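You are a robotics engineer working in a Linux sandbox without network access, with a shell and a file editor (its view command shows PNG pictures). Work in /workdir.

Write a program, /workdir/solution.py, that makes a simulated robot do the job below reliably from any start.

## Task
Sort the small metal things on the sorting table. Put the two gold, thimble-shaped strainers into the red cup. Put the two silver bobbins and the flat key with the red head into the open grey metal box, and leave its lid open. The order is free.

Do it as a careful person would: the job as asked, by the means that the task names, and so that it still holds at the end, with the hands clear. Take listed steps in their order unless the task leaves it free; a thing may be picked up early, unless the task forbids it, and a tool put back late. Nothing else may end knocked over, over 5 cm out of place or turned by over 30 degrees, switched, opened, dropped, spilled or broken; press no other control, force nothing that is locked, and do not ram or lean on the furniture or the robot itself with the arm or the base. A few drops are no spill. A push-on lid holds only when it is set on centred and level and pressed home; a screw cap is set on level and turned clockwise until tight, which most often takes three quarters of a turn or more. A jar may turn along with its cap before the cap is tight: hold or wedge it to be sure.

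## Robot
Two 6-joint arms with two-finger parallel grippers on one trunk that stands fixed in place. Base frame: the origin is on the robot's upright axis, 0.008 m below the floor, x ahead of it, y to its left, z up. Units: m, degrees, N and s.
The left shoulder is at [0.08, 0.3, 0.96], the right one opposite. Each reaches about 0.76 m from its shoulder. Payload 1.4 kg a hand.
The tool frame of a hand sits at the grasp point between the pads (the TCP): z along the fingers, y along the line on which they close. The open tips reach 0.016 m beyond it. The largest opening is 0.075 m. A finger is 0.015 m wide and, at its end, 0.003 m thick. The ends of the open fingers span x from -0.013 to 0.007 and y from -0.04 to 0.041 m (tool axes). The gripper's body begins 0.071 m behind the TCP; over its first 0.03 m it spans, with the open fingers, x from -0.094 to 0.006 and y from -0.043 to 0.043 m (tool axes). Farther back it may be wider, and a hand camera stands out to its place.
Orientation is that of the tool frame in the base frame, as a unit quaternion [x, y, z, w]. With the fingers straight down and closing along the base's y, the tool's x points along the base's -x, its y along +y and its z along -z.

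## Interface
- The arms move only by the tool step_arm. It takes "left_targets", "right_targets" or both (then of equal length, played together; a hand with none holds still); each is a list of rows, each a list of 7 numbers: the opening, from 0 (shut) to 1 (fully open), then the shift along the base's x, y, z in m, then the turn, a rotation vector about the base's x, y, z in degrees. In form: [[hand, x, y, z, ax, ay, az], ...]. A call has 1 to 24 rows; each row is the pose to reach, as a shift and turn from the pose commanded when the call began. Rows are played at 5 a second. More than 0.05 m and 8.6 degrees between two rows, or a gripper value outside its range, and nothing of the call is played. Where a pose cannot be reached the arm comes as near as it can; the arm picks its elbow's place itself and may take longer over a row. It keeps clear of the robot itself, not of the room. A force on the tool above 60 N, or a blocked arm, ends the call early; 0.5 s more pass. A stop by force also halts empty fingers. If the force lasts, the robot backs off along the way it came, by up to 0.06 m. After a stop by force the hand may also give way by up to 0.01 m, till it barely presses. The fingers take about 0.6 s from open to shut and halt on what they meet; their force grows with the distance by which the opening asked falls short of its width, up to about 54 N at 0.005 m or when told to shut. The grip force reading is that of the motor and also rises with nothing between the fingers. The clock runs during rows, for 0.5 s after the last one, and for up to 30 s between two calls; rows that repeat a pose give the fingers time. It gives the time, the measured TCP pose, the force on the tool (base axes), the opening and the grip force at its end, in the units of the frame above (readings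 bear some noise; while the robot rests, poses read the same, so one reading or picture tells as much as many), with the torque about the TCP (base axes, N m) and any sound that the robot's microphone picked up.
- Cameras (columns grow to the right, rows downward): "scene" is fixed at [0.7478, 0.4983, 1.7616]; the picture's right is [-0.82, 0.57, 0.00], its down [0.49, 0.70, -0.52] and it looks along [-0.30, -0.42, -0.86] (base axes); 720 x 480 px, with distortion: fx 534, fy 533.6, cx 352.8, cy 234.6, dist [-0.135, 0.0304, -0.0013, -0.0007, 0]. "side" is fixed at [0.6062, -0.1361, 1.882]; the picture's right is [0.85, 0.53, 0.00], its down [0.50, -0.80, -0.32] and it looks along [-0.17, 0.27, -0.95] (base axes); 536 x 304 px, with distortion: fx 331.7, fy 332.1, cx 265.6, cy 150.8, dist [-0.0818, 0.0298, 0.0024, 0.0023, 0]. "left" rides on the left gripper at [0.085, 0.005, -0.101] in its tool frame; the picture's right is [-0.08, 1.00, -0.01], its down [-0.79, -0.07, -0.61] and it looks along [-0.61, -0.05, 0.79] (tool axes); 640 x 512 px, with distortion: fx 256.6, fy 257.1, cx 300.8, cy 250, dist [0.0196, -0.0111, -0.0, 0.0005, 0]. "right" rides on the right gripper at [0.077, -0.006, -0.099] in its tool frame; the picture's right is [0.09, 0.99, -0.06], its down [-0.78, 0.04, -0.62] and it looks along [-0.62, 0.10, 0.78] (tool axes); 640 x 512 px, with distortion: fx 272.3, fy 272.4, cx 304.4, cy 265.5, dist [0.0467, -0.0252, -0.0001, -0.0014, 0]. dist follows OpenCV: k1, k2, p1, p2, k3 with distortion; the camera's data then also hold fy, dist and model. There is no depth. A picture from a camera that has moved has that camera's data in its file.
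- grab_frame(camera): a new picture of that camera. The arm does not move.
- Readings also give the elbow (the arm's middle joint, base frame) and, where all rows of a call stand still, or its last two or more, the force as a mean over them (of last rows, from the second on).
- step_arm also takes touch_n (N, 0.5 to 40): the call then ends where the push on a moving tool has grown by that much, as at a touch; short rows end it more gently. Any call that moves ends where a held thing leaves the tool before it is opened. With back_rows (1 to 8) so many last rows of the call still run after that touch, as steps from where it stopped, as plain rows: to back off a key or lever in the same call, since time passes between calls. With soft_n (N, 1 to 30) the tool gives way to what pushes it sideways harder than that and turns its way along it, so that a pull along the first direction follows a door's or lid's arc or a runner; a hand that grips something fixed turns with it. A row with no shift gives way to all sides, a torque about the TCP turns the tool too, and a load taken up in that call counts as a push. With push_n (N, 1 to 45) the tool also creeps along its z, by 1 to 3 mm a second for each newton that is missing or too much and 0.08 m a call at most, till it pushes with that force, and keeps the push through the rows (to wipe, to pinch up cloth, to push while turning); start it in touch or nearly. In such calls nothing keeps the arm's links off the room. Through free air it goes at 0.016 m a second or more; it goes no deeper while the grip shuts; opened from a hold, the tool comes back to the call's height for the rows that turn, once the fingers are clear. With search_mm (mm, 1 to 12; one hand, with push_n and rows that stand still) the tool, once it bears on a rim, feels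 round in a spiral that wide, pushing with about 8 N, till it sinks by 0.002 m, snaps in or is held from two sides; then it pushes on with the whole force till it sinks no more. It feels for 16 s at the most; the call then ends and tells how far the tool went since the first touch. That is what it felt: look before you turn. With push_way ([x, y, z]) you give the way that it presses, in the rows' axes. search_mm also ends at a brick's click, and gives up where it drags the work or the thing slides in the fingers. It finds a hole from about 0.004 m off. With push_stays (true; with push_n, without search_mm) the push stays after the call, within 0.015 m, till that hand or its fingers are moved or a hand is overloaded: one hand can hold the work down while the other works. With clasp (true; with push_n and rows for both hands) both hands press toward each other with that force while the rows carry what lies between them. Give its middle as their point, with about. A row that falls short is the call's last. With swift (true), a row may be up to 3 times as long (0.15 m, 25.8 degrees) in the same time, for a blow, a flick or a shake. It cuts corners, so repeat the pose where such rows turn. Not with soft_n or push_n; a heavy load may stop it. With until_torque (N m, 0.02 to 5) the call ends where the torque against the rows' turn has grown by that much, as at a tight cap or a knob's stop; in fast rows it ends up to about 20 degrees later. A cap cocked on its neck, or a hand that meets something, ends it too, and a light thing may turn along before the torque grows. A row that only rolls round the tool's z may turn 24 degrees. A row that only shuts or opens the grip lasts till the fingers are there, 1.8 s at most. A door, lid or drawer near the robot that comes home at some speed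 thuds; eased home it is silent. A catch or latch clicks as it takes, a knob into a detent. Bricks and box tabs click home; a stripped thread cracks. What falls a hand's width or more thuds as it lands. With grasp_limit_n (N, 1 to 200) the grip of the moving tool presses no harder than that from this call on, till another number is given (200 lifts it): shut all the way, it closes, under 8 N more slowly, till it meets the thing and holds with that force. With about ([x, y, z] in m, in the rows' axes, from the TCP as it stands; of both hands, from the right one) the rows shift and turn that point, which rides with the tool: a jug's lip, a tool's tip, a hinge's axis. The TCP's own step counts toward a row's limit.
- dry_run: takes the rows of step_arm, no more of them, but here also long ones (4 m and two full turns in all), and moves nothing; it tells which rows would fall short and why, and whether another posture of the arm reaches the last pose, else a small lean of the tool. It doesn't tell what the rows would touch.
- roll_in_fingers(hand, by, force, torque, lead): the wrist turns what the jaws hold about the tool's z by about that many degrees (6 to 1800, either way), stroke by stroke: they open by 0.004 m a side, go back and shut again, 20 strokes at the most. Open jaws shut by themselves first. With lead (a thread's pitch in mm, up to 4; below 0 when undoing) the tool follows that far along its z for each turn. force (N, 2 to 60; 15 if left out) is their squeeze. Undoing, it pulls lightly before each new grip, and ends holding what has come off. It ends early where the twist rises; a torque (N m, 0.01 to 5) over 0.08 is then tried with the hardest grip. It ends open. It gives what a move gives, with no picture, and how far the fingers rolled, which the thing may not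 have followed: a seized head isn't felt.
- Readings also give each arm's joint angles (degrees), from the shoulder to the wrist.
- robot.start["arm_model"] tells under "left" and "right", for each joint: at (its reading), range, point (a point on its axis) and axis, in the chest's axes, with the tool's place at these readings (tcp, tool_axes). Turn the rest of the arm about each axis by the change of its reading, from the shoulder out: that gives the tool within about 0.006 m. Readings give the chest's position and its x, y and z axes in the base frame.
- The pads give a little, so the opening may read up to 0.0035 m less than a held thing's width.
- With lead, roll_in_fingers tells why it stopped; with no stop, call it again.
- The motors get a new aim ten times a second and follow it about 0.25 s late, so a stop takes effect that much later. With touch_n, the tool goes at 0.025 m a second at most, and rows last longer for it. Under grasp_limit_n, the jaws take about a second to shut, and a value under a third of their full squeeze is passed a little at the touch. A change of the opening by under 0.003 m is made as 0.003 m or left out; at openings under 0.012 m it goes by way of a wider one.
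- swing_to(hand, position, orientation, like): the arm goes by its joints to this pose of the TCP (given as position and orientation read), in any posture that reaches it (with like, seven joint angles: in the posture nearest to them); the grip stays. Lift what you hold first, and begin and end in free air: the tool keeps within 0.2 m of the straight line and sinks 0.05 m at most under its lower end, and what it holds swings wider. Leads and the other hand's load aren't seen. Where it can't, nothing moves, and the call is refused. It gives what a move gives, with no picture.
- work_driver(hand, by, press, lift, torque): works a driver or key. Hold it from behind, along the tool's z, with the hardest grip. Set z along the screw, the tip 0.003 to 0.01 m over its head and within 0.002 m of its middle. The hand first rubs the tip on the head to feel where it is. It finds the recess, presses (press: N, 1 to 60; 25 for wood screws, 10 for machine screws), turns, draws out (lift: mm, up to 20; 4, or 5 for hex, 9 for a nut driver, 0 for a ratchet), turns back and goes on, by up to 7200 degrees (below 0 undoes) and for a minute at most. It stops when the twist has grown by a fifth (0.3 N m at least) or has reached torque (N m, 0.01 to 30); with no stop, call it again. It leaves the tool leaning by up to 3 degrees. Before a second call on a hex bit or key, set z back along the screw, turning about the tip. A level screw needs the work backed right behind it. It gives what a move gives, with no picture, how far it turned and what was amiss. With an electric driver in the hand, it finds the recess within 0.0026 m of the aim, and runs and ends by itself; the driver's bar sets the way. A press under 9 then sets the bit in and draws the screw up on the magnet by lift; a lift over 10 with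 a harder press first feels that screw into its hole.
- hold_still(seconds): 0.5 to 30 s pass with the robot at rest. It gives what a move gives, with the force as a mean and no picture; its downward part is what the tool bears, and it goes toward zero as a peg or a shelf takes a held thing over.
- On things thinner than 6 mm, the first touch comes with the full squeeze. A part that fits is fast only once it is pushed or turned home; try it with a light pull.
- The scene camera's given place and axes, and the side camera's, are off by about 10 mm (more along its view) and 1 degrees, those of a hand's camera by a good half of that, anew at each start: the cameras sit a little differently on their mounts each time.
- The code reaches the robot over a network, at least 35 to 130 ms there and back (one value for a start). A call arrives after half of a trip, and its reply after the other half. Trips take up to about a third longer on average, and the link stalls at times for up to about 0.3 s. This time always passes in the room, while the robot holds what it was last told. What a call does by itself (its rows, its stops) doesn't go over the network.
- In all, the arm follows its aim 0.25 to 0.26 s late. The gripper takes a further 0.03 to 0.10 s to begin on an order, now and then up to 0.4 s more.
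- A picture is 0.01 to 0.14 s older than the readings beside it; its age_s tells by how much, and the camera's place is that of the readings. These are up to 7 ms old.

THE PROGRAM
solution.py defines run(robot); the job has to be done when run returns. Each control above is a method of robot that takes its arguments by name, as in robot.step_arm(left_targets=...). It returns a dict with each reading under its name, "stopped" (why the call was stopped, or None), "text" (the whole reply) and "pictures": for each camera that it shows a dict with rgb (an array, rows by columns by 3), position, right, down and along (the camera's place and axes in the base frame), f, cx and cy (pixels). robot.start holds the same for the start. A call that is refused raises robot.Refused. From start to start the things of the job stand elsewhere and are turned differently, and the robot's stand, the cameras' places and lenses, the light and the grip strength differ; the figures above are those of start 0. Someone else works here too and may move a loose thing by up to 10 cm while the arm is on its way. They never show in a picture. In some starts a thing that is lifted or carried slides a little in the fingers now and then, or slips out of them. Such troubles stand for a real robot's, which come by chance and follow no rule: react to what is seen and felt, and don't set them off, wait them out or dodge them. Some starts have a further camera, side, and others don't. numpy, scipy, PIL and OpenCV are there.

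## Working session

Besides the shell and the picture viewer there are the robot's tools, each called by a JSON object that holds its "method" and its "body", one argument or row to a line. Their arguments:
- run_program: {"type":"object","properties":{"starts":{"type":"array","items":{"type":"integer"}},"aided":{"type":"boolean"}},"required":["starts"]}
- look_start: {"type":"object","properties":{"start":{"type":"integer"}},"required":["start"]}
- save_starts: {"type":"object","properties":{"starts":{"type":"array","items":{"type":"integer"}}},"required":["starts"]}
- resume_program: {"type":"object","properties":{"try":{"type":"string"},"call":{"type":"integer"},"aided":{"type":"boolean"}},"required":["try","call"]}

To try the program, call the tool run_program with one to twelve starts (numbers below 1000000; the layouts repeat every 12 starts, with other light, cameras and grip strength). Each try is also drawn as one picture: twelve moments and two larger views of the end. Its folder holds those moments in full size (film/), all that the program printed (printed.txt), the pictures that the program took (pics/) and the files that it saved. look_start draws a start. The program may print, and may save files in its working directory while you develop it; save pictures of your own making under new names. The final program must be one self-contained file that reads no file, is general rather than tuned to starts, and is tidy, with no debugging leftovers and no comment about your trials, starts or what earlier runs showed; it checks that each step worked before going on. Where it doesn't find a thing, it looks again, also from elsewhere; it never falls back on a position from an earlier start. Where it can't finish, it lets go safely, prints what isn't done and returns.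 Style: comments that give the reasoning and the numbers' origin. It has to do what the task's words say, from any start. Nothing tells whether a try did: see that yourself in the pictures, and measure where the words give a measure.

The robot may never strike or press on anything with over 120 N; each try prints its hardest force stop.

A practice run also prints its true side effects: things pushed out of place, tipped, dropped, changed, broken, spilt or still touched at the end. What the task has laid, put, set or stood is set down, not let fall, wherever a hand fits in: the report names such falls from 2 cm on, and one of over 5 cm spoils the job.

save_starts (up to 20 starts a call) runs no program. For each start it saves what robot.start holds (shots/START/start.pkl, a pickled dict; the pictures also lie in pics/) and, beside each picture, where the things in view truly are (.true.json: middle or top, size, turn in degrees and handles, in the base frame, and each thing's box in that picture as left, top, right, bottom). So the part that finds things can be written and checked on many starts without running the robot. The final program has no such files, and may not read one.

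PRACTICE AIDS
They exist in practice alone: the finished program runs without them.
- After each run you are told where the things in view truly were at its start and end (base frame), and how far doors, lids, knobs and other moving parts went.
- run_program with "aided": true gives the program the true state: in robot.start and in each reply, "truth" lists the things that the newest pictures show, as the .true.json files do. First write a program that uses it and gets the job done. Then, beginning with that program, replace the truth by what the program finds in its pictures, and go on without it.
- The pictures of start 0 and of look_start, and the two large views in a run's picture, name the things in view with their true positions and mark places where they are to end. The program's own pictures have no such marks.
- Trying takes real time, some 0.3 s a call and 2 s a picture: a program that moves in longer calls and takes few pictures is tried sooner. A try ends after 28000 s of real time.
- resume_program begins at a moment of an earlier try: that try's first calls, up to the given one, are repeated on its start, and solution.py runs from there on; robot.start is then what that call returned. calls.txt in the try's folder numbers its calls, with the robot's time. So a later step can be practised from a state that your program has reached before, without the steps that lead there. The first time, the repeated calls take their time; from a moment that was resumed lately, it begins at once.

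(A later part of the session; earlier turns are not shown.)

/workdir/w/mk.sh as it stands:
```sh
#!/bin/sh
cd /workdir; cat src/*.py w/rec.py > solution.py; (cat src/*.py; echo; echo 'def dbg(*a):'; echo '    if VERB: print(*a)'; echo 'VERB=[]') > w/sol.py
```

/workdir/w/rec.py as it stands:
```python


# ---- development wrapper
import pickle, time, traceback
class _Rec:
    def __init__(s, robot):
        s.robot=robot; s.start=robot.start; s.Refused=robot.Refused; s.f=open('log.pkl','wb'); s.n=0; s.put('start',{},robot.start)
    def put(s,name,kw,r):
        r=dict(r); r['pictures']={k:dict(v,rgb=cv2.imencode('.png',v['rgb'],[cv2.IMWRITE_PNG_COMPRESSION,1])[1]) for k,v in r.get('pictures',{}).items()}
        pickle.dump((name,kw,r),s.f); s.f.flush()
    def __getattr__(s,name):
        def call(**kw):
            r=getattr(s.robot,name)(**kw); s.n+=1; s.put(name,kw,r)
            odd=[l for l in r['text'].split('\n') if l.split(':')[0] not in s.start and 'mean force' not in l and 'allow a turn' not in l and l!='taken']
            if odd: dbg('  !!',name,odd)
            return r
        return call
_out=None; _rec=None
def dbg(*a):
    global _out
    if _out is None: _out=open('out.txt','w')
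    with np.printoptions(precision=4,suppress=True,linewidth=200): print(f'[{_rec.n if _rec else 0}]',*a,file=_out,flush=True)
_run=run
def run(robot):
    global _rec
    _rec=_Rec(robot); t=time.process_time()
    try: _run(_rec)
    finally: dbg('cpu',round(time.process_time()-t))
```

{"method": "run_program", "body": {
  "starts": [300,301,302,303,304,305,306,307,308,309,310,311]
}}

```text
start 300: the program ran to its end; ended at 361 s after 188 calls; force stops 0; side effects: none; picture: runs/017_start300/film.png
truly, at the start (base frame, m): inlet strainer middle [0.537, -0.001, 0.892], turned -53.0 degrees; coin cup middle [0.675, 0.017, 0.893], turned 60.0 degrees; inlet strainer middle [0.489, -0.16, 0.888], turned -150.0 degrees; bobbin middle [0.511, 0.119, 0.878], turned -85.0 degrees; cash box middle [0.561, 0.344, 0.894], turned -88.0 degrees; bobbin middle [0.449, 0.374, 0.874], turned 17.0 degrees; coin drawer key middle [0.423, 0.219, 0.871], turned -168.0 degrees; amenity tray middle [0.522, 0.06, 0.875], turned -81.0 degrees; cash box lid middle [0.69, 0.349, 1.001], turned to 105.0 degrees (shut 0.0, open 105.0); table napkin middle [0.465, 0.712, 0.886], its own corners [[0.482, 0.802, 0.868], [0.547, 0.669, 0.905], [0.467, 0.58, 0.87], [0.42, 0.737, 0.868]], 35% lying open; ticket printer print key middle [0.746, 0.341, 0.916], slid to -0.0 (shut 0.0, open 0.003)
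truly, at the end (base frame, m): inlet strainer middle [0.689, 0.028, 0.892], turned -30.0 degrees; coin cup middle [0.673, 0.018, 0.893], turned 58.0 degrees; inlet strainer middle [0.658, 0.011, 0.892], turned -143.0 degrees; bobbin middle [0.519, 0.412, 0.878], turned -58.0 degrees; cash box middle [0.561, 0.344, 0.894], turned -88.0 degrees; bobbin middle [0.565, 0.311, 0.878], turned 21.0 degrees; coin drawer key middle [0.546, 0.378, 0.875], turned -175.0 degrees; table napkin middle [0.465, 0.712, 0.886], its own corners [[0.482, 0.802, 0.868], [0.547, 0.669, 0.905], [0.467, 0.58, 0.87], [0.42, 0.737, 0.868]], 35% lying open; cash box lid middle [0.69, 0.349, 1.001], turned to 105.0 degrees (shut 0.0, open 105.0); amenity tray middle [0.522, 0.06, 0.875], turned -81.0 degrees
truly, parts that move: cash box lid turns from 0 (shut) to 105 (open) degrees: 105 at the start, 105 to 105 on the way, 105 at the end; ticket printer print key slides from 0 (shut) to 3 (open) mm: -0 at the start, -0 to -0 on the way, -0 at the end; ticket printer lid turns from 0 (shut) to 100 (open) degrees: -0 at the start, -0 to -0 on the way, -0 at the end; laundry scale tare button slides from 0 (shut) to 2 (open) mm: -0 at the start, -0 to -0 on the way, -0 at the end

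start 301: the program ran to its end; ended at 354 s after 187 calls; force stops 0; side effects: none; picture: runs/017_start301/film.png
truly, at the start (base frame, m): inlet strainer middle [0.441, -0.082, 0.88], turned -14.0 degrees; coin cup middle [0.628, -0.021, 0.881], turned 83.0 degrees; inlet strainer middle [0.576, -0.198, 0.876], turned 70.0 degrees; bobbin middle [0.479, 0.022, 0.866], turned 168.0 degrees; cash box middle [0.576, 0.232, 0.88], turned -95.0 degrees; bobbin middle [0.44, 0.375, 0.862], turned -34.0 degrees; coin drawer key middle [0.424, 0.153, 0.859], turned 26.0 degrees; amenity tray middle [0.481, -0.046, 0.863], turned -108.0 degrees; cash box lid middle [0.697, 0.221, 0.981], turned to 105.0 degrees (shut 0.0, open 105.0); table napkin middle [0.521, 0.615, 0.874], its own corners [[0.549, 0.702, 0.856], [0.596, 0.562, 0.893], [0.505, 0.485, 0.858], [0.479, 0.646, 0.856]], 35% lying open; ticket printer print key middle [0.751, 0.211, 0.904], slid to -0.0 (shut 0.0, open 0.003); laundry scale tare button middle [0.761, -0.131, 0.92], slid to -0.0 (shut 0.0, open 0.002); ticket printer middle [0.798, 0.207, 0.911], turned -95.0 degrees; wool scarf middle [0.693, 0.633, 0.893], its own corners [[0.703, 0.439, 0.882], [0.805, 0.376, 0.879], [0.635, 0.793, 0.895], [0.577, 0.874, 0.857]], 20% lying open
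truly, at the end (base frame, m): inlet strainer middle [0.635, -0.033, 0.88], turned -48.0 degrees; coin cup middle [0.628, -0.021, 0.881], turned 83.0 degrees; inlet strainer middle [0.621, -0.004, 0.88], turned 54.0 degrees; bobbin middle [0.541, 0.299, 0.866], turned -126.0 degrees; cash box middle [0.576, 0.232, 0.88], turned -95.0 degrees; bobbin middle [0.594, 0.265, 0.866], turned -54.0 degrees; coin drawer key middle [0.567, 0.202, 0.862], turned -8.0 degrees; table napkin middle [0.521, 0.615, 0.874], its own corners [[0.549, 0.702, 0.856], [0.596, 0.562, 0.893], [0.505, 0.485, 0.858], [0.479, 0.646, 0.856]], 35% lying open; amenity tray middle [0.481, -0.046, 0.863], turned -108.0 degrees
truly, parts that move: cash box lid turns from 0 (shut) to 105 (open) degrees: 105 at the start, 105 to 105 on the way, 105 at the end; ticket printer print key slides from 0 (shut) to 3 (open) mm: -0 at the start, -0 to -0 on the way, -0 at the end; laundry scale tare button slides from 0 (shut) to 2 (open) mm: -0 at the start, -0 to -0 on the way, -0 at the end; ticket printer lid turns from 0 (shut) to 100 (open) degrees: -0 at the start, -0 to -0 on the way, -0 at the end
Looking again, as the strainer is no longer where it was.

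start 302: the program ran to its end; ended at 295 s after 170 calls; force stops 0; side effects: none; picture: runs/017_start302/film.png
truly, at the start (base frame, m): inlet strainer middle [0.486, -0.031, 0.89], turned 70.0 degrees; coin cup middle [0.656, -0.001, 0.891], turned -126.0 degrees; inlet strainer middle [0.496, -0.15, 0.886], turned -145.0 degrees; bobbin middle [0.482, 0.033, 0.876], turned 29.0 degrees; cash box middle [0.568, 0.253, 0.892], turned -90.0 degrees; bobbin middle [0.441, 0.261, 0.872], turned 70.0 degrees; coin drawer key middle [0.442, 0.171, 0.869], turned -118.0 degrees; amenity tray middle [0.493, -0.01, 0.873], turned -85.0 degrees; cash box lid middle [0.698, 0.254, 1.0], turned to 105.0 degrees (shut 0.0, open 105.0); table napkin middle [0.485, 0.624, 0.884], its own corners [[0.505, 0.713, 0.866], [0.565, 0.578, 0.903], [0.482, 0.492, 0.868], [0.441, 0.651, 0.866]], 35% lying open; ticket printer print key middle [0.753, 0.244, 0.914], slid to -0.0 (shut 0.0, open 0.003); ticket printer middle [0.8, 0.244, 0.921], turned -90.0 degrees; laundry scale tare button middle [0.795, -0.137, 0.93], slid to -0.0 (shut 0.0, open 0.002); wool scarf middle [0.655, 0.658, 0.903], its own corners [[0.683, 0.466, 0.892], [0.791, 0.413, 0.89], [0.582, 0.811, 0.905], [0.517, 0.887, 0.867]], 20% lying open
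truly, at the end (base frame, m): inlet strainer middle [0.661, -0.025, 0.89], turned 48.0 degrees; coin cup middle [0.656, -0.006, 0.891], turned -124.0 degrees; inlet strainer middle [0.66, 0.007, 0.89], turned -121.0 degrees; bobbin middle [0.529, 0.181, 0.876], turned 56.0 degrees; cash box middle [0.568, 0.253, 0.892], turned -90.0 degrees; bobbin middle [0.567, 0.218, 0.876], turned 70.0 degrees; coin drawer key middle [0.557, 0.291, 0.873], turned 174.0 degrees; table napkin middle [0.485, 0.624, 0.884], its own corners [[0.505, 0.713, 0.866], [0.565, 0.578, 0.903], [0.482, 0.492, 0.868], [0.441, 0.651, 0.866]], 35% lying open; cash box lid middle [0.698, 0.254, 1.0], turned to 105.0 degrees (shut 0.0, open 105.0)
truly, parts that move: cash box lid turns from 0 (shut) to 105 (open) degrees: 105 at the start, 105 to 105 on the way, 105 at the end; ticket printer print key slides from 0 (shut) to 3 (open) mm: -0 at the start, -0 to -0 on the way, -0 at the end; laundry scale tare button slides from 0 (shut) to 2 (open) mm: -0 at the start, -0 to -0 on the way, -0 at the end; ticket printer lid turns from 0 (shut) to 100 (open) degrees: -0 at the start, -0 to -0 on the way, -0 at the end

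start 303: the program ran to its end; ended at 374 s after 200 calls; force stops 0; side effects: none; picture: runs/017_start303/film.png
truly, at the start (base frame, m): inlet strainer middle [0.494, -0.063, 0.888], turned -114.0 degrees; coin cup middle [0.681, -0.1, 0.889], turned 79.0 degrees; inlet strainer middle [0.509, -0.249, 0.884], turned -50.0 degrees; bobbin middle [0.508, 0.016, 0.874], turned 59.0 degrees; cash box middle [0.61, 0.217, 0.892], turned -94.0 degrees; bobbin middle [0.494, 0.33, 0.87], turned -139.0 degrees; coin drawer key middle [0.469, 0.234, 0.867], turned 91.0 degrees; amenity tray middle [0.52, -0.033, 0.871], turned -105.0 degrees; table napkin middle [0.556, 0.593, 0.882], its own corners [[0.583, 0.681, 0.864], [0.632, 0.541, 0.901], [0.543, 0.462, 0.866], [0.514, 0.623, 0.864]], 35% lying open; cash box lid middle [0.749, 0.207, 1.008], turned to 105.0 degrees (shut 0.0, open 105.0); ticket printer print key middle [0.794, 0.194, 0.912], slid to -0.0 (shut 0.0, open 0.003); laundry scale tare button middle [0.814, -0.213, 0.928], slid to -0.0 (shut 0.0, open 0.002)
truly, at the end (base frame, m): inlet strainer middle [0.675, -0.086, 0.888], turned -110.0 degrees; coin cup middle [0.682, -0.102, 0.889], turned 80.0 degrees; inlet strainer middle [0.689, -0.114, 0.888], turned -37.0 degrees; bobbin middle [0.627, 0.282, 0.875], turned 83.0 degrees; cash box middle [0.61, 0.217, 0.892], turned -94.0 degrees; bobbin middle [0.591, 0.257, 0.875], turned -152.0 degrees; coin drawer key middle [0.571, 0.18, 0.871], turned 172.0 degrees; table napkin middle [0.556, 0.593, 0.882], its own corners [[0.583, 0.681, 0.864], [0.632, 0.541, 0.901], [0.543, 0.462, 0.866], [0.514, 0.623, 0.864]], 35% lying open
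truly, parts that move: cash box lid turns from 0 (shut) to 105 (open) degrees: 105 at the start, 105 to 105 on the way, 105 at the end; ticket printer print key slides from 0 (shut) to 3 (open) mm: -0 at the start, -0 to -0 on the way, -0 at the end; laundry scale tare button slides from 0 (shut) to 2 (open) mm: -0 at the start, -0 to -0 on the way, -0 at the end; ticket printer lid turns from 0 (shut) to 100 (open) degrees: -0 at the start, -0 to -0 on the way, -0 at the end
Looking again, as the cup has been moved.

start 304: the program ran to its end; ended at 460 s after 227 calls; force stops 0; side effects: none; picture: runs/017_start304/film.png
truly, at the start (base frame, m): inlet strainer middle [0.541, -0.106, 0.877], turned -156.0 degrees; coin cup middle [0.683, -0.158, 0.878], turned -63.0 degrees; inlet strainer middle [0.453, -0.268, 0.873], turned -9.0 degrees; bobbin middle [0.53, 0.012, 0.863], turned -57.0 degrees; cash box middle [0.605, 0.207, 0.881], turned -93.0 degrees; bobbin middle [0.458, 0.27, 0.859], turned -84.0 degrees; coin drawer key middle [0.474, 0.218, 0.856], turned 14.0 degrees; amenity tray middle [0.536, -0.053, 0.86], turned -80.0 degrees; table napkin middle [0.546, 0.582, 0.871], its own corners [[0.572, 0.67, 0.854], [0.623, 0.531, 0.89], [0.535, 0.451, 0.855], [0.504, 0.611, 0.854]], 35% lying open; cash box lid middle [0.744, 0.198, 0.996], turned to 105.0 degrees (shut 0.0, open 105.0); ticket printer print key middle [0.789, 0.186, 0.901], slid to -0.0 (shut 0.0, open 0.003); laundry scale tare button middle [0.831, -0.231, 0.917], slid to -0.0 (shut 0.0, open 0.002); wool scarf middle [0.718, 0.606, 0.89], its own corners [[0.734, 0.412, 0.879], [0.838, 0.352, 0.877], [0.655, 0.763, 0.893], [0.595, 0.843, 0.854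]], 20% lying open
truly, at the end (base frame, m): inlet strainer middle [0.676, -0.137, 0.877], turned -136.0 degrees; coin cup middle [0.678, -0.154, 0.878], turned -66.0 degrees; inlet strainer middle [0.692, -0.165, 0.881], turned -9.0 degrees; bobbin middle [0.617, 0.132, 0.864], turned -24.0 degrees; cash box middle [0.605, 0.207, 0.881], turned -93.0 degrees; coin drawer key middle [0.592, 0.173, 0.86], turned -10.0 degrees; table napkin middle [0.546, 0.582, 0.871], its own corners [[0.572, 0.67, 0.854], [0.623, 0.531, 0.89], [0.535, 0.451, 0.855], [0.504, 0.611, 0.854]], 35% lying open
truly, parts that move: cash box lid turns from 0 (shut) to 105 (open) degrees: 105 at the start, 105 to 105 on the way, 105 at the end; ticket printer print key slides from 0 (shut) to 3 (open) mm: -0 at the start, -0 to -0 on the way, -0 at the end; laundry scale tare button slides from 0 (shut) to 2 (open) mm: -0 at the start, -0 to -0 on the way, -0 at the end; ticket printer lid turns from 0 (shut) to 100 (open) degrees: -0 at the start, -0 to -0 on the way, -0 at the end
Looking again, as the bobbin has been moved.

start 305: the program ran to its end; ended at 297 s after 165 calls; force stops 0; side effects: none; picture: runs/017_start305/film.png
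truly, at the start (base frame, m): inlet strainer middle [0.509, -0.062, 0.892], turned -82.0 degrees; coin cup middle [0.641, -0.098, 0.893], turned -80.0 degrees; inlet strainer middle [0.485, -0.304, 0.888], turned -18.0 degrees; bobbin middle [0.511, -0.003, 0.879], turned 177.0 degrees; cash box middle [0.566, 0.2, 0.893], turned -86.0 degrees; bobbin middle [0.398, 0.259, 0.875], turned -135.0 degrees; coin drawer key middle [0.428, 0.09, 0.871], turned -115.0 degrees; amenity tray middle [0.516, -0.063, 0.875], turned -94.0 degrees; table napkin middle [0.444, 0.564, 0.886], its own corners [[0.457, 0.655, 0.869], [0.527, 0.524, 0.905], [0.45, 0.433, 0.87], [0.398, 0.588, 0.869]], 35% lying open; cash box lid middle [0.686, 0.209, 0.992], turned to 105.0 degrees (shut 0.0, open 105.0); laundry scale tare button middle [0.796, -0.188, 0.932], slid to -0.0 (shut 0.0, open 0.002); wool scarf middle [0.611, 0.611, 0.905], its own corners [[0.653, 0.421, 0.894], [0.764, 0.376, 0.892], [0.526, 0.758, 0.908], [0.456, 0.829, 0.87]], 20% lying open
truly, at the end (base frame, m): inlet strainer middle [0.635, -0.083, 0.892], turned -62.0 degrees; coin cup middle [0.642, -0.098, 0.893], turned -80.0 degrees; inlet strainer middle [0.653, -0.109, 0.892], turned -54.0 degrees; bobbin middle [0.579, 0.266, 0.878], turned -159.0 degrees; cash box middle [0.566, 0.2, 0.893], turned -86.0 degrees; bobbin middle [0.543, 0.232, 0.878], turned -141.0 degrees; coin drawer key middle [0.579, 0.158, 0.875], turned -11.0 degrees; table napkin middle [0.444, 0.564, 0.886], its own corners [[0.457, 0.655, 0.869], [0.527, 0.524, 0.905], [0.45, 0.433, 0.87], [0.398, 0.588, 0.869]], 35% lying open; wool scarf middle [0.611, 0.611, 0.905], its own corners [[0.653, 0.421, 0.894], [0.764,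 0.376, 0.892], [0.526, 0.758, 0.908], [0.456, 0.829, 0.87]], 20% lying open; amenity tray middle [0.516, -0.063, 0.875], turned -94.0 degrees
truly, parts that move: cash box lid turns from 0 (shut) to 105 (open) degrees: 105 at the start, 105 to 105 on the way, 105 at the end; laundry scale tare button slides from 0 (shut) to 2 (open) mm: -0 at the start, -0 to -0 on the way, -0 at the end; ticket printer lid turns from 0 (shut) to 100 (open) degrees: -0 at the start, -0 to -0 on the way, -0 at the end; ticket printer print key slides from 0 (shut) to 3 (open) mm: -0 at the start, -0 to -0 on the way, -0 at the end

start 306: the program ran to its end; ended at 454 s after 245 calls; force stops 0; side effects: coin cup was pushed out of place; picture: runs/017_start306/film.png
truly, at the start (base frame, m): inlet strainer middle [0.487, -0.031, 0.883], turned -88.0 degrees; coin cup middle [0.716, -0.117, 0.884], turned 22.0 degrees; inlet strainer middle [0.453, -0.243, 0.879], turned 42.0 degrees; bobbin middle [0.526, 0.003, 0.869], turned -127.0 degrees; cash box middle [0.605, 0.246, 0.885], turned -95.0 degrees; bobbin middle [0.457, 0.228, 0.865], turned 113.0 degrees; coin drawer key middle [0.468, 0.135, 0.862], turned 54.0 degrees; amenity tray middle [0.508, -0.035, 0.866], turned -102.0 degrees; cash box lid middle [0.733, 0.234, 0.992], turned to 105.0 degrees (shut 0.0, open 105.0); table napkin middle [0.559, 0.624, 0.877], its own corners [[0.588, 0.71, 0.859], [0.634, 0.57, 0.896], [0.544, 0.493, 0.861], [0.518, 0.654, 0.859]], 35% lying open; ticket printer print key middle [0.788, 0.219, 0.907], slid to -0.0 (shut 0.0, open 0.003); laundry scale tare button middle [0.818, -0.183, 0.923], slid to -0.0 (shut 0.0, open 0.002)
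truly, at the end (base frame, m): inlet strainer middle [0.622, -0.149, 0.883], turned -89.0 degrees; coin cup middle [0.608, -0.162, 0.884], turned 17.0 degrees; inlet strainer middle [0.593, -0.162, 0.887], turned 1.0 degrees; bobbin middle [0.63, 0.313, 0.869], turned -103.0 degrees; cash box middle [0.605, 0.246, 0.885], turned -95.0 degrees; bobbin middle [0.584, 0.21, 0.869], turned 117.0 degrees; coin drawer key middle [0.602, 0.283, 0.866], turned -7.0 degrees; table napkin middle [0.559, 0.624, 0.877], its own corners [[0.588, 0.71, 0.859], [0.634, 0.57, 0.896], [0.544, 0.493, 0.861], [0.518, 0.654, 0.859]], 35% lying open
truly, parts that move: cash box lid turns from 0 (shut) to 105 (open) degrees: 105 at the start, 105 to 105 on the way, 105 at the end; ticket printer print key slides from 0 (shut) to 3 (open) mm: -0 at the start, -0 to -0 on the way, -0 at the end; laundry scale tare button slides from 0 (shut) to 2 (open) mm: -0 at the start, -0 to -0 on the way, -0 at the end; ticket printer lid turns from 0 (shut) to 100 (open) degrees: -0 at the start, -0 to -0 on the way, -0 at the end
Looking again, as the strainer does not go down into the cup.
Looking again, as the fingers missed the bobbin.

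start 307: the program ran to its end; ended at 393 s after 214 calls; force stops 0; side effects: none; picture: runs/017_start307/film.png
truly, at the start (base frame, m): inlet strainer middle [0.519, 0.06, 0.893], turned -145.0 degrees; coin cup middle [0.677, 0.113, 0.894], turned 109.0 degrees; inlet strainer middle [0.522, -0.134, 0.889], turned -106.0 degrees; bobbin middle [0.493, 0.146, 0.879], turned 14.0 degrees; cash box middle [0.543, 0.353, 0.896], turned -88.0 degrees; bobbin middle [0.396, 0.483, 0.875], turned 118.0 degrees; coin drawer key middle [0.406, 0.241, 0.872], turned 152.0 degrees; amenity tray middle [0.501, 0.088, 0.876], turned -98.0 degrees; cash box lid middle [0.675, 0.358, 1.005], turned to 105.0 degrees (shut 0.0, open 105.0); ticket printer print key middle [0.728, 0.35, 0.917], slid to -0.0 (shut 0.0, open 0.003); table napkin middle [0.446, 0.721, 0.887], its own corners [[0.463, 0.81, 0.869], [0.528, 0.677, 0.906], [0.448, 0.589, 0.871], [0.401, 0.745, 0.869]], 35% lying open
truly, at the end (base frame, m): inlet strainer middle [0.691, 0.123, 0.893], turned -109.0 degrees; coin cup middle [0.677, 0.113, 0.894], turned 109.0 degrees; inlet strainer middle [0.659, 0.119, 0.893], turned -82.0 degrees; bobbin middle [0.504, 0.28, 0.879], turned 40.0 degrees; cash box middle [0.543, 0.353, 0.896], turned -88.0 degrees; bobbin middle [0.541, 0.388, 0.879], turned 96.0 degrees; coin drawer key middle [0.533, 0.315, 0.876], turned -173.0 degrees; table napkin middle [0.446, 0.721, 0.887], its own corners [[0.463, 0.81, 0.869], [0.528, 0.677, 0.906], [0.448, 0.589, 0.871], [0.401, 0.745, 0.869]], 35% lying open; cash box lid middle [0.675, 0.358, 1.005], turned to 105.0 degrees (shut 0.0, open 105.0); amenity tray middle [0.501, 0.088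, 0.876], turned -98.0 degrees
truly, parts that move: cash box lid turns from 0 (shut) to 105 (open) degrees: 105 at the start, 105 to 105 on the way, 105 at the end; ticket printer print key slides from 0 (shut) to 3 (open) mm: -0 at the start, -0 to -0 on the way, -0 at the end; ticket printer lid turns from 0 (shut) to 100 (open) degrees: -0 at the start, -0 to -0 on the way, -0 at the end; laundry scale tare button slides from 0 (shut) to 2 (open) mm: -0 at the start, -0 to -0 on the way, -0 at the end
Looking again, as the strainer does not go down into the cup.

start 308: the program ran to its end; ended at 359 s after 189 calls; force stops 0; side effects: none; picture: runs/017_start308/film.png
truly, at the start (base frame, m): inlet strainer middle [0.493, -0.035, 0.885], turned -141.0 degrees; coin cup middle [0.683, 0.017, 0.886], turned -22.0 degrees; inlet strainer middle [0.425, -0.198, 0.881], turned -143.0 degrees; bobbin middle [0.456, 0.071, 0.871], turned 43.0 degrees; cash box middle [0.564, 0.278, 0.889], turned -91.0 degrees; bobbin middle [0.45, 0.403, 0.867], turned 101.0 degrees; coin drawer key middle [0.423, 0.231, 0.864], turned -120.0 degrees; amenity tray middle [0.48, 0.023, 0.868], turned -89.0 degrees; cash box lid middle [0.704, 0.277, 1.005], turned to 105.0 degrees (shut 0.0, open 105.0); ticket printer print key middle [0.751, 0.276, 0.909], slid to -0.0 (shut 0.0, open 0.003); table napkin middle [0.489, 0.66, 0.879], its own corners [[0.511, 0.749, 0.861], [0.568, 0.613, 0.898], [0.484, 0.529, 0.863], [0.446, 0.687, 0.861]], 35% lying open; ticket printer middle [0.799, 0.276, 0.916], turned -91.0 degrees; laundry scale tare button middle [0.785, -0.092, 0.925], slid to -0.0 (shut 0.0, open 0.002)
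truly, at the end (base frame, m): inlet strainer middle [0.692, 0.002, 0.885], turned -153.0 degrees; coin cup middle [0.684, 0.016, 0.886], turned -22.0 degrees; inlet strainer middle [0.683, 0.037, 0.888], turned -78.0 degrees; bobbin middle [0.52, 0.204, 0.872], turned 72.0 degrees; cash box middle [0.564, 0.278, 0.889], turned -91.0 degrees; bobbin middle [0.563, 0.317, 0.872], turned 104.0 degrees; coin drawer key middle [0.553, 0.244, 0.868], turned 178.0 degrees; table napkin middle [0.489, 0.66, 0.879], its own corners [[0.511, 0.749, 0.861], [0.568, 0.613, 0.898], [0.484, 0.529, 0.863], [0.446, 0.687, 0.861]], 35% lying open; cash box lid middle [0.704, 0.277, 1.005], turned to 105.0 degrees (shut 0.0, open 105.0)
truly, parts that move: cash box lid turns from 0 (shut) to 105 (open) degrees: 105 at the start, 105 to 105 on the way, 105 at the end; ticket printer print key slides from 0 (shut) to 3 (open) mm: -0 at the start, -0 to -0 on the way, -0 at the end; laundry scale tare button slides from 0 (shut) to 2 (open) mm: -0 at the start, -0 to -0 on the way, -0 at the end; ticket printer lid turns from 0 (shut) to 100 (open) degrees: -0 at the start, -0 to -0 on the way, -0 at the end
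Looking again, as the strainer is no longer where it was.

start 309: the program ran to its end; ended at 298 s after 168 calls; force stops 0; side effects: none; picture: runs/017_start309/film.png
truly, at the start (base frame, m): inlet strainer middle [0.552, -0.074, 0.875], turned 48.0 degrees; coin cup middle [0.647, -0.168, 0.876], turned 158.0 degrees; inlet strainer middle [0.429, -0.205, 0.871], turned -108.0 degrees; bobbin middle [0.544, -0.02, 0.862], turned -121.0 degrees; cash box middle [0.62, 0.193, 0.877], turned -97.0 degrees; bobbin middle [0.503, 0.26, 0.858], turned 20.0 degrees; coin drawer key middle [0.457, 0.184, 0.854], turned 117.0 degrees; amenity tray middle [0.529, -0.042, 0.858], turned -107.0 degrees; table napkin middle [0.575, 0.582, 0.869], its own corners [[0.606, 0.668, 0.852], [0.649, 0.527, 0.888], [0.557, 0.452, 0.853], [0.535, 0.614, 0.852]], 35% lying open; laundry scale tare button middle [0.77, -0.223, 0.915], slid to -0.0 (shut 0.0, open 0.002); cash box lid middle [0.746, 0.179, 0.982], turned to 105.0 degrees (shut 0.0, open 105.0)
truly, at the end (base frame, m): inlet strainer middle [0.648, -0.187, 0.875], turned 25.0 degrees; coin cup middle [0.645, -0.17, 0.876], turned 161.0 degrees; inlet strainer middle [0.647, -0.154, 0.875], turned -61.0 degrees; bobbin middle [0.643, 0.256, 0.861], turned -98.0 degrees; cash box middle [0.62, 0.193, 0.877], turned -97.0 degrees; bobbin middle [0.599, 0.161, 0.861], turned 9.0 degrees; coin drawer key middle [0.59, 0.229, 0.858], turned 169.0 degrees; table napkin middle [0.575, 0.582, 0.869], its own corners [[0.606, 0.668, 0.852], [0.649, 0.527, 0.888], [0.557, 0.452, 0.853], [0.535, 0.614, 0.852]], 35% lying open
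truly, parts that move: laundry scale tare button slides from 0 (shut) to 2 (open) mm: -0 at the start, -0 to -0 on the way, -0 at the end; cash box lid turns from 0 (shut) to 105 (open) degrees: 105 at the start, 105 to 105 on the way, 105 at the end; ticket printer lid turns from 0 (shut) to 100 (open) degrees: -0 at the start, -0 to -0 on the way, -0 at the end; ticket printer print key slides from 0 (shut) to 3 (open) mm: -0 at the start, -0 to -0 on the way, -0 at the end

start 310: the program ran to its end; ended at 395 s after 204 calls; force stops 0; side effects: none; picture: runs/017_start310/film.png
truly, at the start (base frame, m): inlet strainer middle [0.545, -0.082, 0.893], turned 47.0 degrees; coin cup middle [0.705, -0.039, 0.894], turned 161.0 degrees; inlet strainer middle [0.602, -0.285, 0.889], turned -122.0 degrees; bobbin middle [0.54, 0.03, 0.879], turned -128.0 degrees; cash box middle [0.637, 0.203, 0.893], turned -96.0 degrees; bobbin middle [0.497, 0.24, 0.875], turned -158.0 degrees; coin drawer key middle [0.483, 0.13, 0.872], turned -109.0 degrees; table napkin middle [0.588, 0.587, 0.887], its own corners [[0.619, 0.674, 0.869], [0.663, 0.533, 0.906], [0.571, 0.457, 0.871], [0.548, 0.618, 0.869]], 35% lying open; amenity tray middle [0.537, -0.041, 0.876], turned -89.0 degrees; cash box lid middle [0.758, 0.19, 0.994], turned to 105.0 degrees (shut 0.0, open 105.0); ticket printer print key middle [0.812, 0.179, 0.917], slid to -0.0 (shut 0.0, open 0.003)
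truly, at the end (base frame, m): inlet strainer middle [0.706, -0.02, 0.893], turned 40.0 degrees; coin cup middle [0.695, -0.031, 0.894], turned 156.0 degrees; inlet strainer middle [0.691, -0.048, 0.893], turned -71.0 degrees; bobbin middle [0.659, 0.231, 0.879], turned -57.0 degrees; cash box middle [0.637, 0.203, 0.893], turned -96.0 degrees; bobbin middle [0.623, 0.173, 0.879], turned -157.0 degrees; coin drawer key middle [0.62, 0.267, 0.875], turned -10.0 degrees; table napkin middle [0.588, 0.587, 0.887], its own corners [[0.619, 0.674, 0.869], [0.663, 0.533, 0.906], [0.571, 0.457, 0.871], [0.548, 0.618, 0.869]], 35% lying open
truly, parts that move: cash box lid turns from 0 (shut) to 105 (open) degrees: 105 at the start, 105 to 105 on the way, 105 at the end; ticket printer print key slides from 0 (shut) to 3 (open) mm: -0 at the start, -0 to -0 on the way, -0 at the end; laundry scale tare button slides from 0 (shut) to 2 (open) mm: -0 at the start, -0 to -0 on the way, -0 at the end; ticket printer lid turns from 0 (shut) to 100 (open) degrees: -0 at the start, -0 to -0 on the way, -0 at the end
Looking again, as the cup has been moved.

start 311: the program ran to its end; ended at 336 s after 184 calls; force stops 0; side effects: none; picture: runs/017_start311/film.png
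truly, at the start (base frame, m): inlet strainer middle [0.596, -0.082, 0.886], turned 86.0 degrees; coin cup middle [0.749, -0.024, 0.888], turned 96.0 degrees; inlet strainer middle [0.704, -0.213, 0.882], turned 1.0 degrees; bobbin middle [0.594, -0.016, 0.873], turned 157.0 degrees; cash box middle [0.652, 0.21, 0.89], turned -93.0 degrees; bobbin middle [0.514, 0.231, 0.869], turned 68.0 degrees; coin drawer key middle [0.521, 0.167, 0.865], turned -56.0 degrees; amenity tray middle [0.584, -0.065, 0.869], turned -91.0 degrees; table napkin middle [0.589, 0.586, 0.881], its own corners [[0.614, 0.673, 0.863], [0.667, 0.535, 0.899], [0.579, 0.454, 0.864], [0.547, 0.614, 0.863]], 35% lying open; cash box lid middle [0.786, 0.204, 1.001], turned to 105.0 degrees (shut 0.0, open 105.0)
truly, at the end (base frame, m): inlet strainer middle [0.746, -0.005, 0.886], turned 94.0 degrees; coin cup middle [0.756, -0.021, 0.888], turned 103.0 degrees; inlet strainer middle [0.766, -0.027, 0.879], turned -52.0 degrees; bobbin middle [0.668, 0.136, 0.873], turned -175.0 degrees; cash box middle [0.652, 0.21, 0.89], turned -93.0 degrees; bobbin middle [0.628, 0.174, 0.873], turned 66.0 degrees; coin drawer key middle [0.646, 0.243, 0.87], turned -9.0 degrees; table napkin middle [0.589, 0.586, 0.881], its own corners [[0.614, 0.673, 0.863], [0.667, 0.535, 0.899], [0.579, 0.454, 0.864], [0.547, 0.614, 0.863]], 35% lying open
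truly, parts that move: cash box lid turns from 0 (shut) to 105 (open) degrees: 105 at the start, 105 to 105 on the way, 105 at the end; ticket printer print key slides from 0 (shut) to 3 (open) mm: -0 at the start, -0 to -0 on the way, -0 at the end; laundry scale tare button slides from 0 (shut) to 2 (open) mm: -0 at the start, -0 to -0 on the way, -0 at the end; ticket printer lid turns from 0 (shut) to 100 (open) degrees: -0 at the start, -0 to -0 on the way, -0 at the end
Looking again, as the cup has been moved.
```

View /workdir/runs/017_start306/film.png

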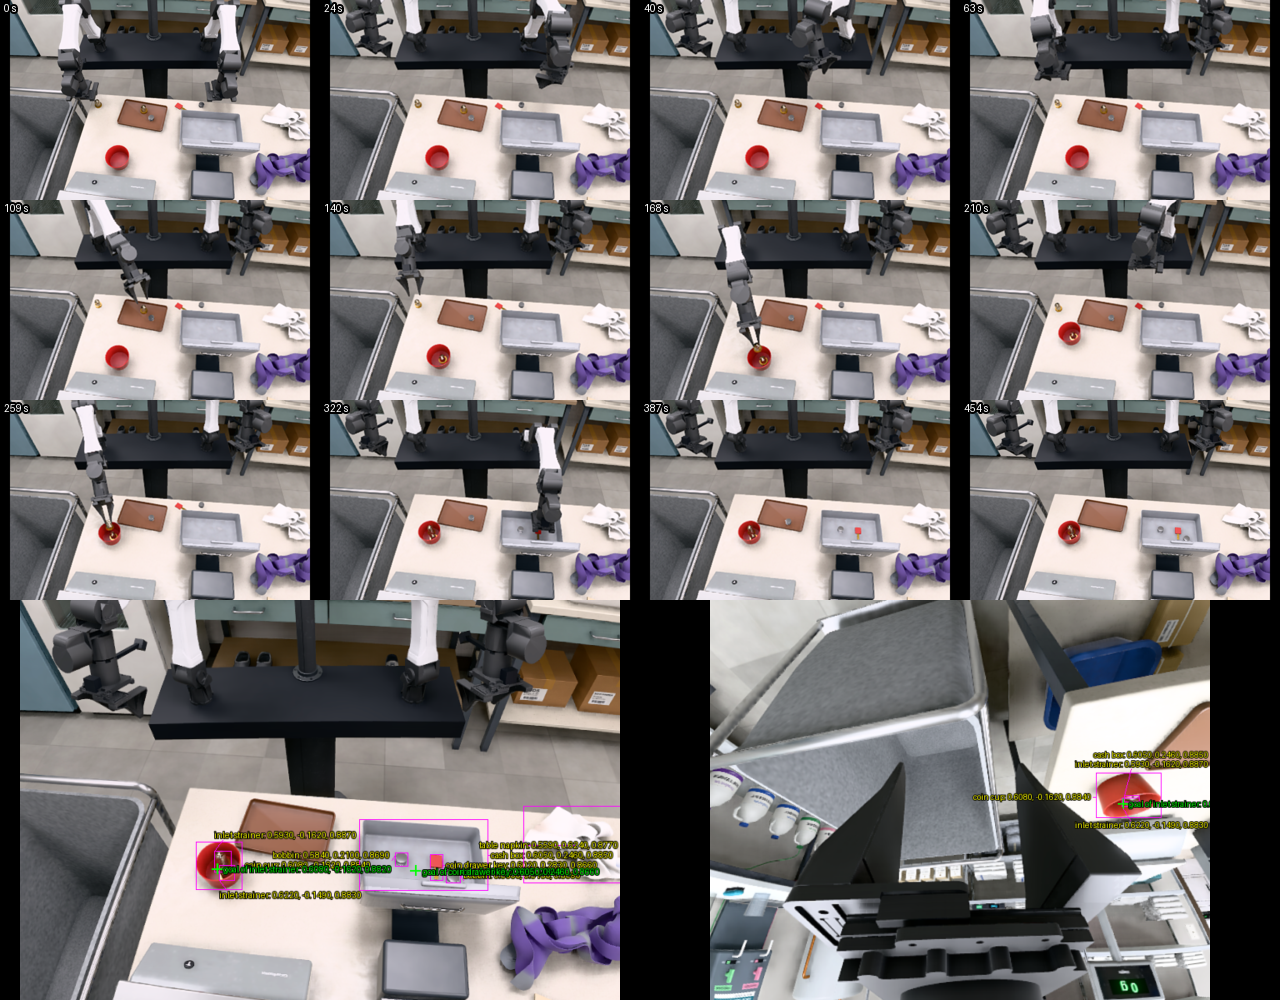

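```bash
cd /workdir/runs/017_start306 && ls . pics film | head -120; cut -c1-220 calls.txt | sed -n 50,150p
```

```text
.:
calls.txt
film
film.png
pics
printed.txt
solution.py

film:
00_0s.png
01_24s.png
02_40s.png
03_63s.png
04_109s.png
05_140s.png
06_168s.png
07_210s.png
08_259s.png
09_322s.png
10_387s.png
11_454s.png

pics:
000_left.json
000_left.png
000_right.json
000_right.png
000_scene.json
000_scene.png
000_side.json
000_side.png
007_left.json
007_left.png
010_left.json
010_left.png
012_left.json
012_left.png
015_left.json
015_left.png
017_left.json
017_left.png
020_left.json
020_left.png
022_left.json
022_left.png
025_left.json
025_left.png
027_left.json
027_left.png
030_left.json
030_left.png
032_left.json
032_left.png
035_left.json
035_left.png
039_right.json
039_right.png
041_right.json
041_right.png
044_right.json
044_right.png
046_right.json
046_right.png
049_right.json
049_right.png
051_right.json
051_right.png
054_right.json
054_right.png
056_right.json
056_right.png
059_right.json
059_right.png
061_right.json
061_right.png
063_right.json
063_right.png
066_right.json
066_right.png
069_right.json
069_right.png
072_right.json
072_right.png
081_right.json
081_right.png
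088_right.json
088_right.png
090_right.json
090_right.png
094_right.json
094_right.png
103_right.json
103_right.png
112_right.json
112_right.png
127_right.json
127_right.png
129_right.json
129_right.png
132_right.json
132_right.png
134_right.json
134_right.png
137_left.json
137_left.png
139_left.json
139_left.png
142_left.json
142_left.png
144_left.json
144_left.png
148_right.json
148_right.png
151_right.json
151_right.png
159_right.json
159_right.png
167_right.json
167_right.png
170_left.json
50 72.9 s step_arm
51 73.0 s grab_frame
52 76.0 s step_arm
53 76.1 s grab_frame
54 109.4 s step_arm
55 109.5 s grab_frame
56 111.3 s step_arm
57 112.7 s step_arm
58 112.7 s grab_frame
59 114.4 s step_arm
60 116.0 s step_arm
61 117.4 s step_arm
62 119.8 s step_arm
63 121.9 s step_arm
64 125.1 s step_arm
65 125.2 s grab_frame
66 127.0 s step_arm
67 129.0 s step_arm
68 130.6 s step_arm
69 132.6 s step_arm
70 134.4 s step_arm
71 134.5 s grab_frame
72 138.8 s step_arm
73 138.9 s grab_frame
74 140.5 s step_arm
75 141.8 s step_arm
76 141.9 s grab_frame
77 143.8 s step_arm
78 145.4 s step_arm
79 146.8 s step_arm
80 149.3 s step_arm
81 152.1 s step_arm
82 153.9 s step_arm
83 156.3 s step_arm
84 156.4 s grab_frame
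85 158.2 s step_arm
86 160.6 s step_arm
87 162.2 s step_arm
88 164.1 s step_arm
89 165.4 s step_arm
90 167.6 s step_arm
91 167.7 s grab_frame
92 169.5 s step_arm
93 171.8 s step_arm
94 174.1 s step_arm
95 175.9 s step_arm
96 177.3 s step_arm
97 179.1 s step_arm
98 182.5 s step_arm
99 185.1 s step_arm
100 186.7 s step_arm
101 188.0 s step_arm
102 189.8 s step_arm
103 192.6 s step_arm
104 192.7 s grab_frame
105 194.7 s step_arm
106 194.8 s grab_frame
107 197.4 s step_arm
108 197.4 s grab_frame
109 200.6 s step_arm
110 200.7 s grab_frame
111 202.5 s step_arm
112 204.3 s step_arm
113 204.4 s grab_frame
114 207.6 s step_arm
115 207.6 s grab_frame
116 210.2 s step_arm
117 210.3 s grab_frame
118 212.5 s step_arm
119 212.6 s grab_frame
120 233.1 s step_arm
121 235.7 s step_arm
122 235.8 s grab_frame
123 237.3 s step_arm
124 238.7 s step_arm
125 238.8 s grab_frame
126 240.5 s step_arm
127 242.0 s step_arm
128 243.4 s step_arm
129 245.8 s step_arm
130 248.0 s step_arm
131 252.2 s step_arm
132 252.2 s grab_frame
133 255.7 s step_arm
134 257.6 s step_arm
135 259.2 s step_arm
136 260.6 s step_arm
137 261.8 s step_arm
138 263.4 s step_arm
139 263.4 s grab_frame
140 266.9 s step_arm
141 269.5 s step_arm
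142 269.6 s grab_frame
143 271.2 s step_arm
144 272.8 s step_arm
145 272.8 s grab_frame
146 274.5 s step_arm
147 276.1 s step_arm
148 277.4 s step_arm
149 279.8 s step_arm
150 281.8 s step_arm
```

```bash
cd /workdir && python - <<'E'
import cv2,numpy as np
d='runs/017_start306/'
ims=[cv2.imread(d+f'pics/{n}_right.png') for n in ('081','088','094','103','112','159')]
cv2.imwrite('w/m306.png',np.vstack([np.hstack(ims[:3]),np.hstack(ims[3:])]))
E
sh w/mk.sh
```

```text
(no output)
```

View /workdir/w/m306.png

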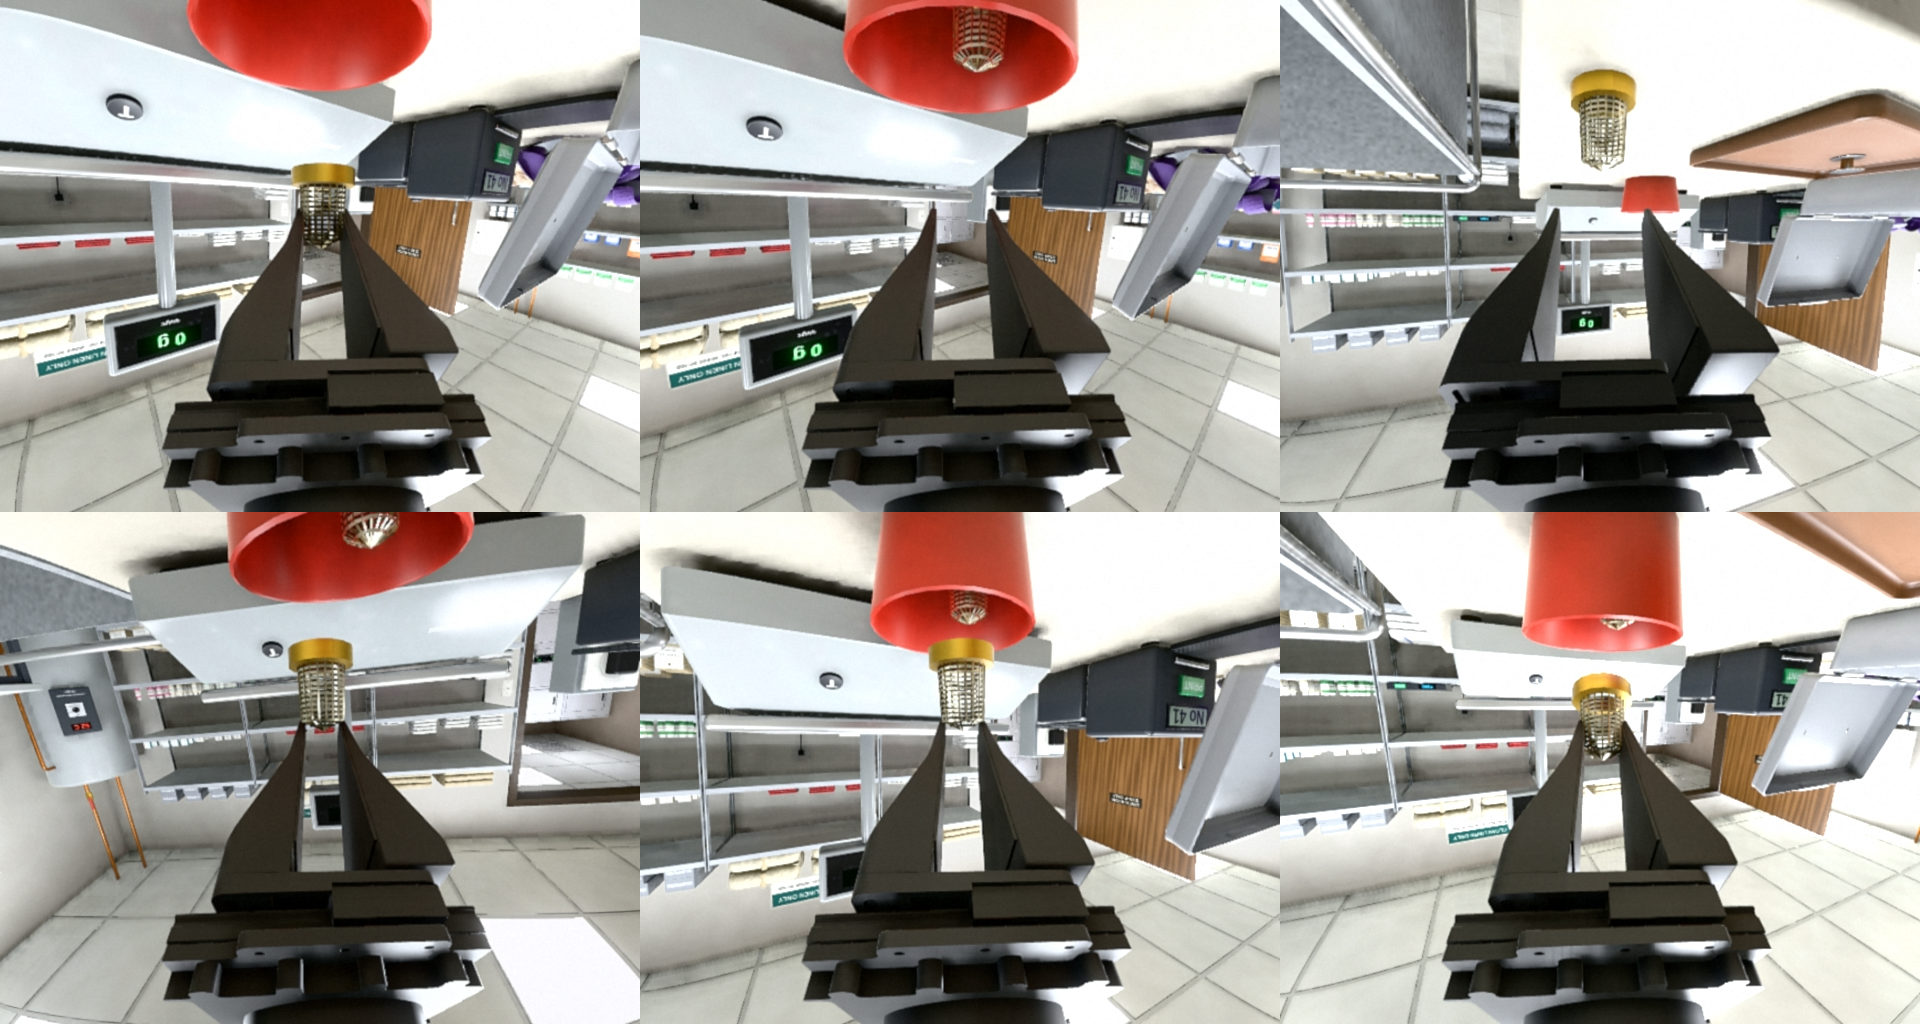

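{"method": "run_program", "body": {
  "starts": [306,307],
  "aided": true
}}

```text
start 306: the program ran to its end; ended at 299 s after 173 calls; force stops 0; side effects: none; picture: runs/018_start306/film.png
truly, at the start (base frame, m): inlet strainer middle [0.487, -0.031, 0.883], turned -88.0 degrees; coin cup middle [0.716, -0.117, 0.884], turned 22.0 degrees; inlet strainer middle [0.453, -0.243, 0.879], turned 42.0 degrees; bobbin middle [0.526, 0.003, 0.869], turned -127.0 degrees; cash box middle [0.605, 0.246, 0.885], turned -95.0 degrees; bobbin middle [0.457, 0.228, 0.865], turned 113.0 degrees; coin drawer key middle [0.468, 0.135, 0.862], turned 54.0 degrees; amenity tray middle [0.508, -0.035, 0.866], turned -102.0 degrees; cash box lid middle [0.733, 0.234, 0.992], turned to 105.0 degrees (shut 0.0, open 105.0); table napkin middle [0.559, 0.624, 0.877], its own corners [[0.588, 0.71, 0.859], [0.634, 0.57, 0.896], [0.544, 0.493, 0.861], [0.518, 0.654, 0.859]], 35% lying open; ticket printer print key middle [0.788, 0.219, 0.907], slid to -0.0 (shut 0.0, open 0.003); laundry scale tare button middle [0.818, -0.183, 0.923], slid to -0.0 (shut 0.0, open 0.002)
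truly, at the end (base frame, m): inlet strainer middle [0.726, -0.128, 0.883], turned -116.0 degrees; coin cup middle [0.718, -0.117, 0.884], turned 21.0 degrees; inlet strainer middle [0.695, -0.117, 0.887], turned 54.0 degrees; bobbin middle [0.616, 0.175, 0.869], turned -100.0 degrees; cash box middle [0.605, 0.246, 0.885], turned -95.0 degrees; bobbin middle [0.584, 0.215, 0.869], turned 118.0 degrees; coin drawer key middle [0.605, 0.286, 0.866], turned -6.0 degrees; table napkin middle [0.559, 0.624, 0.877], its own corners [[0.588, 0.71, 0.859], [0.634, 0.57, 0.896], [0.544, 0.493, 0.861], [0.518, 0.654, 0.859]], 35% lying open
truly, parts that move: cash box lid turns from 0 (shut) to 105 (open) degrees: 105 at the start, 105 to 105 on the way, 105 at the end; ticket printer print key slides from 0 (shut) to 3 (open) mm: -0 at the start, -0 to -0 on the way, -0 at the end; laundry scale tare button slides from 0 (shut) to 2 (open) mm: -0 at the start, -0 to -0 on the way, -0 at the end; ticket printer lid turns from 0 (shut) to 100 (open) degrees: -0 at the start, -0 to -0 on the way, -0 at the end

start 307: the program ran to its end; ended at 302 s after 169 calls; force stops 0; side effects: none; picture: runs/018_start307/film.png
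truly, at the start (base frame, m): inlet strainer middle [0.519, 0.06, 0.893], turned -145.0 degrees; coin cup middle [0.677, 0.113, 0.894], turned 109.0 degrees; inlet strainer middle [0.522, -0.134, 0.889], turned -106.0 degrees; bobbin middle [0.493, 0.146, 0.879], turned 14.0 degrees; cash box middle [0.543, 0.353, 0.896], turned -88.0 degrees; bobbin middle [0.396, 0.483, 0.875], turned 118.0 degrees; coin drawer key middle [0.406, 0.241, 0.872], turned 152.0 degrees; amenity tray middle [0.501, 0.088, 0.876], turned -98.0 degrees; cash box lid middle [0.675, 0.358, 1.005], turned to 105.0 degrees (shut 0.0, open 105.0); ticket printer print key middle [0.728, 0.35, 0.917], slid to -0.0 (shut 0.0, open 0.003); table napkin middle [0.446, 0.721, 0.887], its own corners [[0.463, 0.81, 0.869], [0.528, 0.677, 0.906], [0.448, 0.589, 0.871], [0.401, 0.745, 0.869]], 35% lying open
truly, at the end (base frame, m): inlet strainer middle [0.688, 0.125, 0.893], turned -106.0 degrees; coin cup middle [0.675, 0.114, 0.894], turned 107.0 degrees; inlet strainer middle [0.67, 0.099, 0.893], turned -50.0 degrees; bobbin middle [0.504, 0.28, 0.879], turned 40.0 degrees; cash box middle [0.543, 0.353, 0.896], turned -88.0 degrees; bobbin middle [0.522, 0.388, 0.879], turned 95.0 degrees; coin drawer key middle [0.534, 0.314, 0.876], turned -173.0 degrees; table napkin middle [0.446, 0.721, 0.887], its own corners [[0.463, 0.81, 0.869], [0.528, 0.677, 0.906], [0.448, 0.589, 0.871], [0.401, 0.745, 0.869]], 35% lying open; cash box lid middle [0.675, 0.358, 1.005], turned to 105.0 degrees (shut 0.0, open 105.0); amenity tray middle [0.501, 0.088, 0.876], turned -98.0 degrees
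truly, parts that move: cash box lid turns from 0 (shut) to 105 (open) degrees: 105 at the start, 105 to 105 on the way, 105 at the end; ticket printer print key slides from 0 (shut) to 3 (open) mm: -0 at the start, -0 to -0 on the way, -0 at the end; ticket printer lid turns from 0 (shut) to 100 (open) degrees: -0 at the start, -0 to -0 on the way, -0 at the end; laundry scale tare button slides from 0 (shut) to 2 (open) mm: -0 at the start, -0 to -0 on the way, -0 at the end
```

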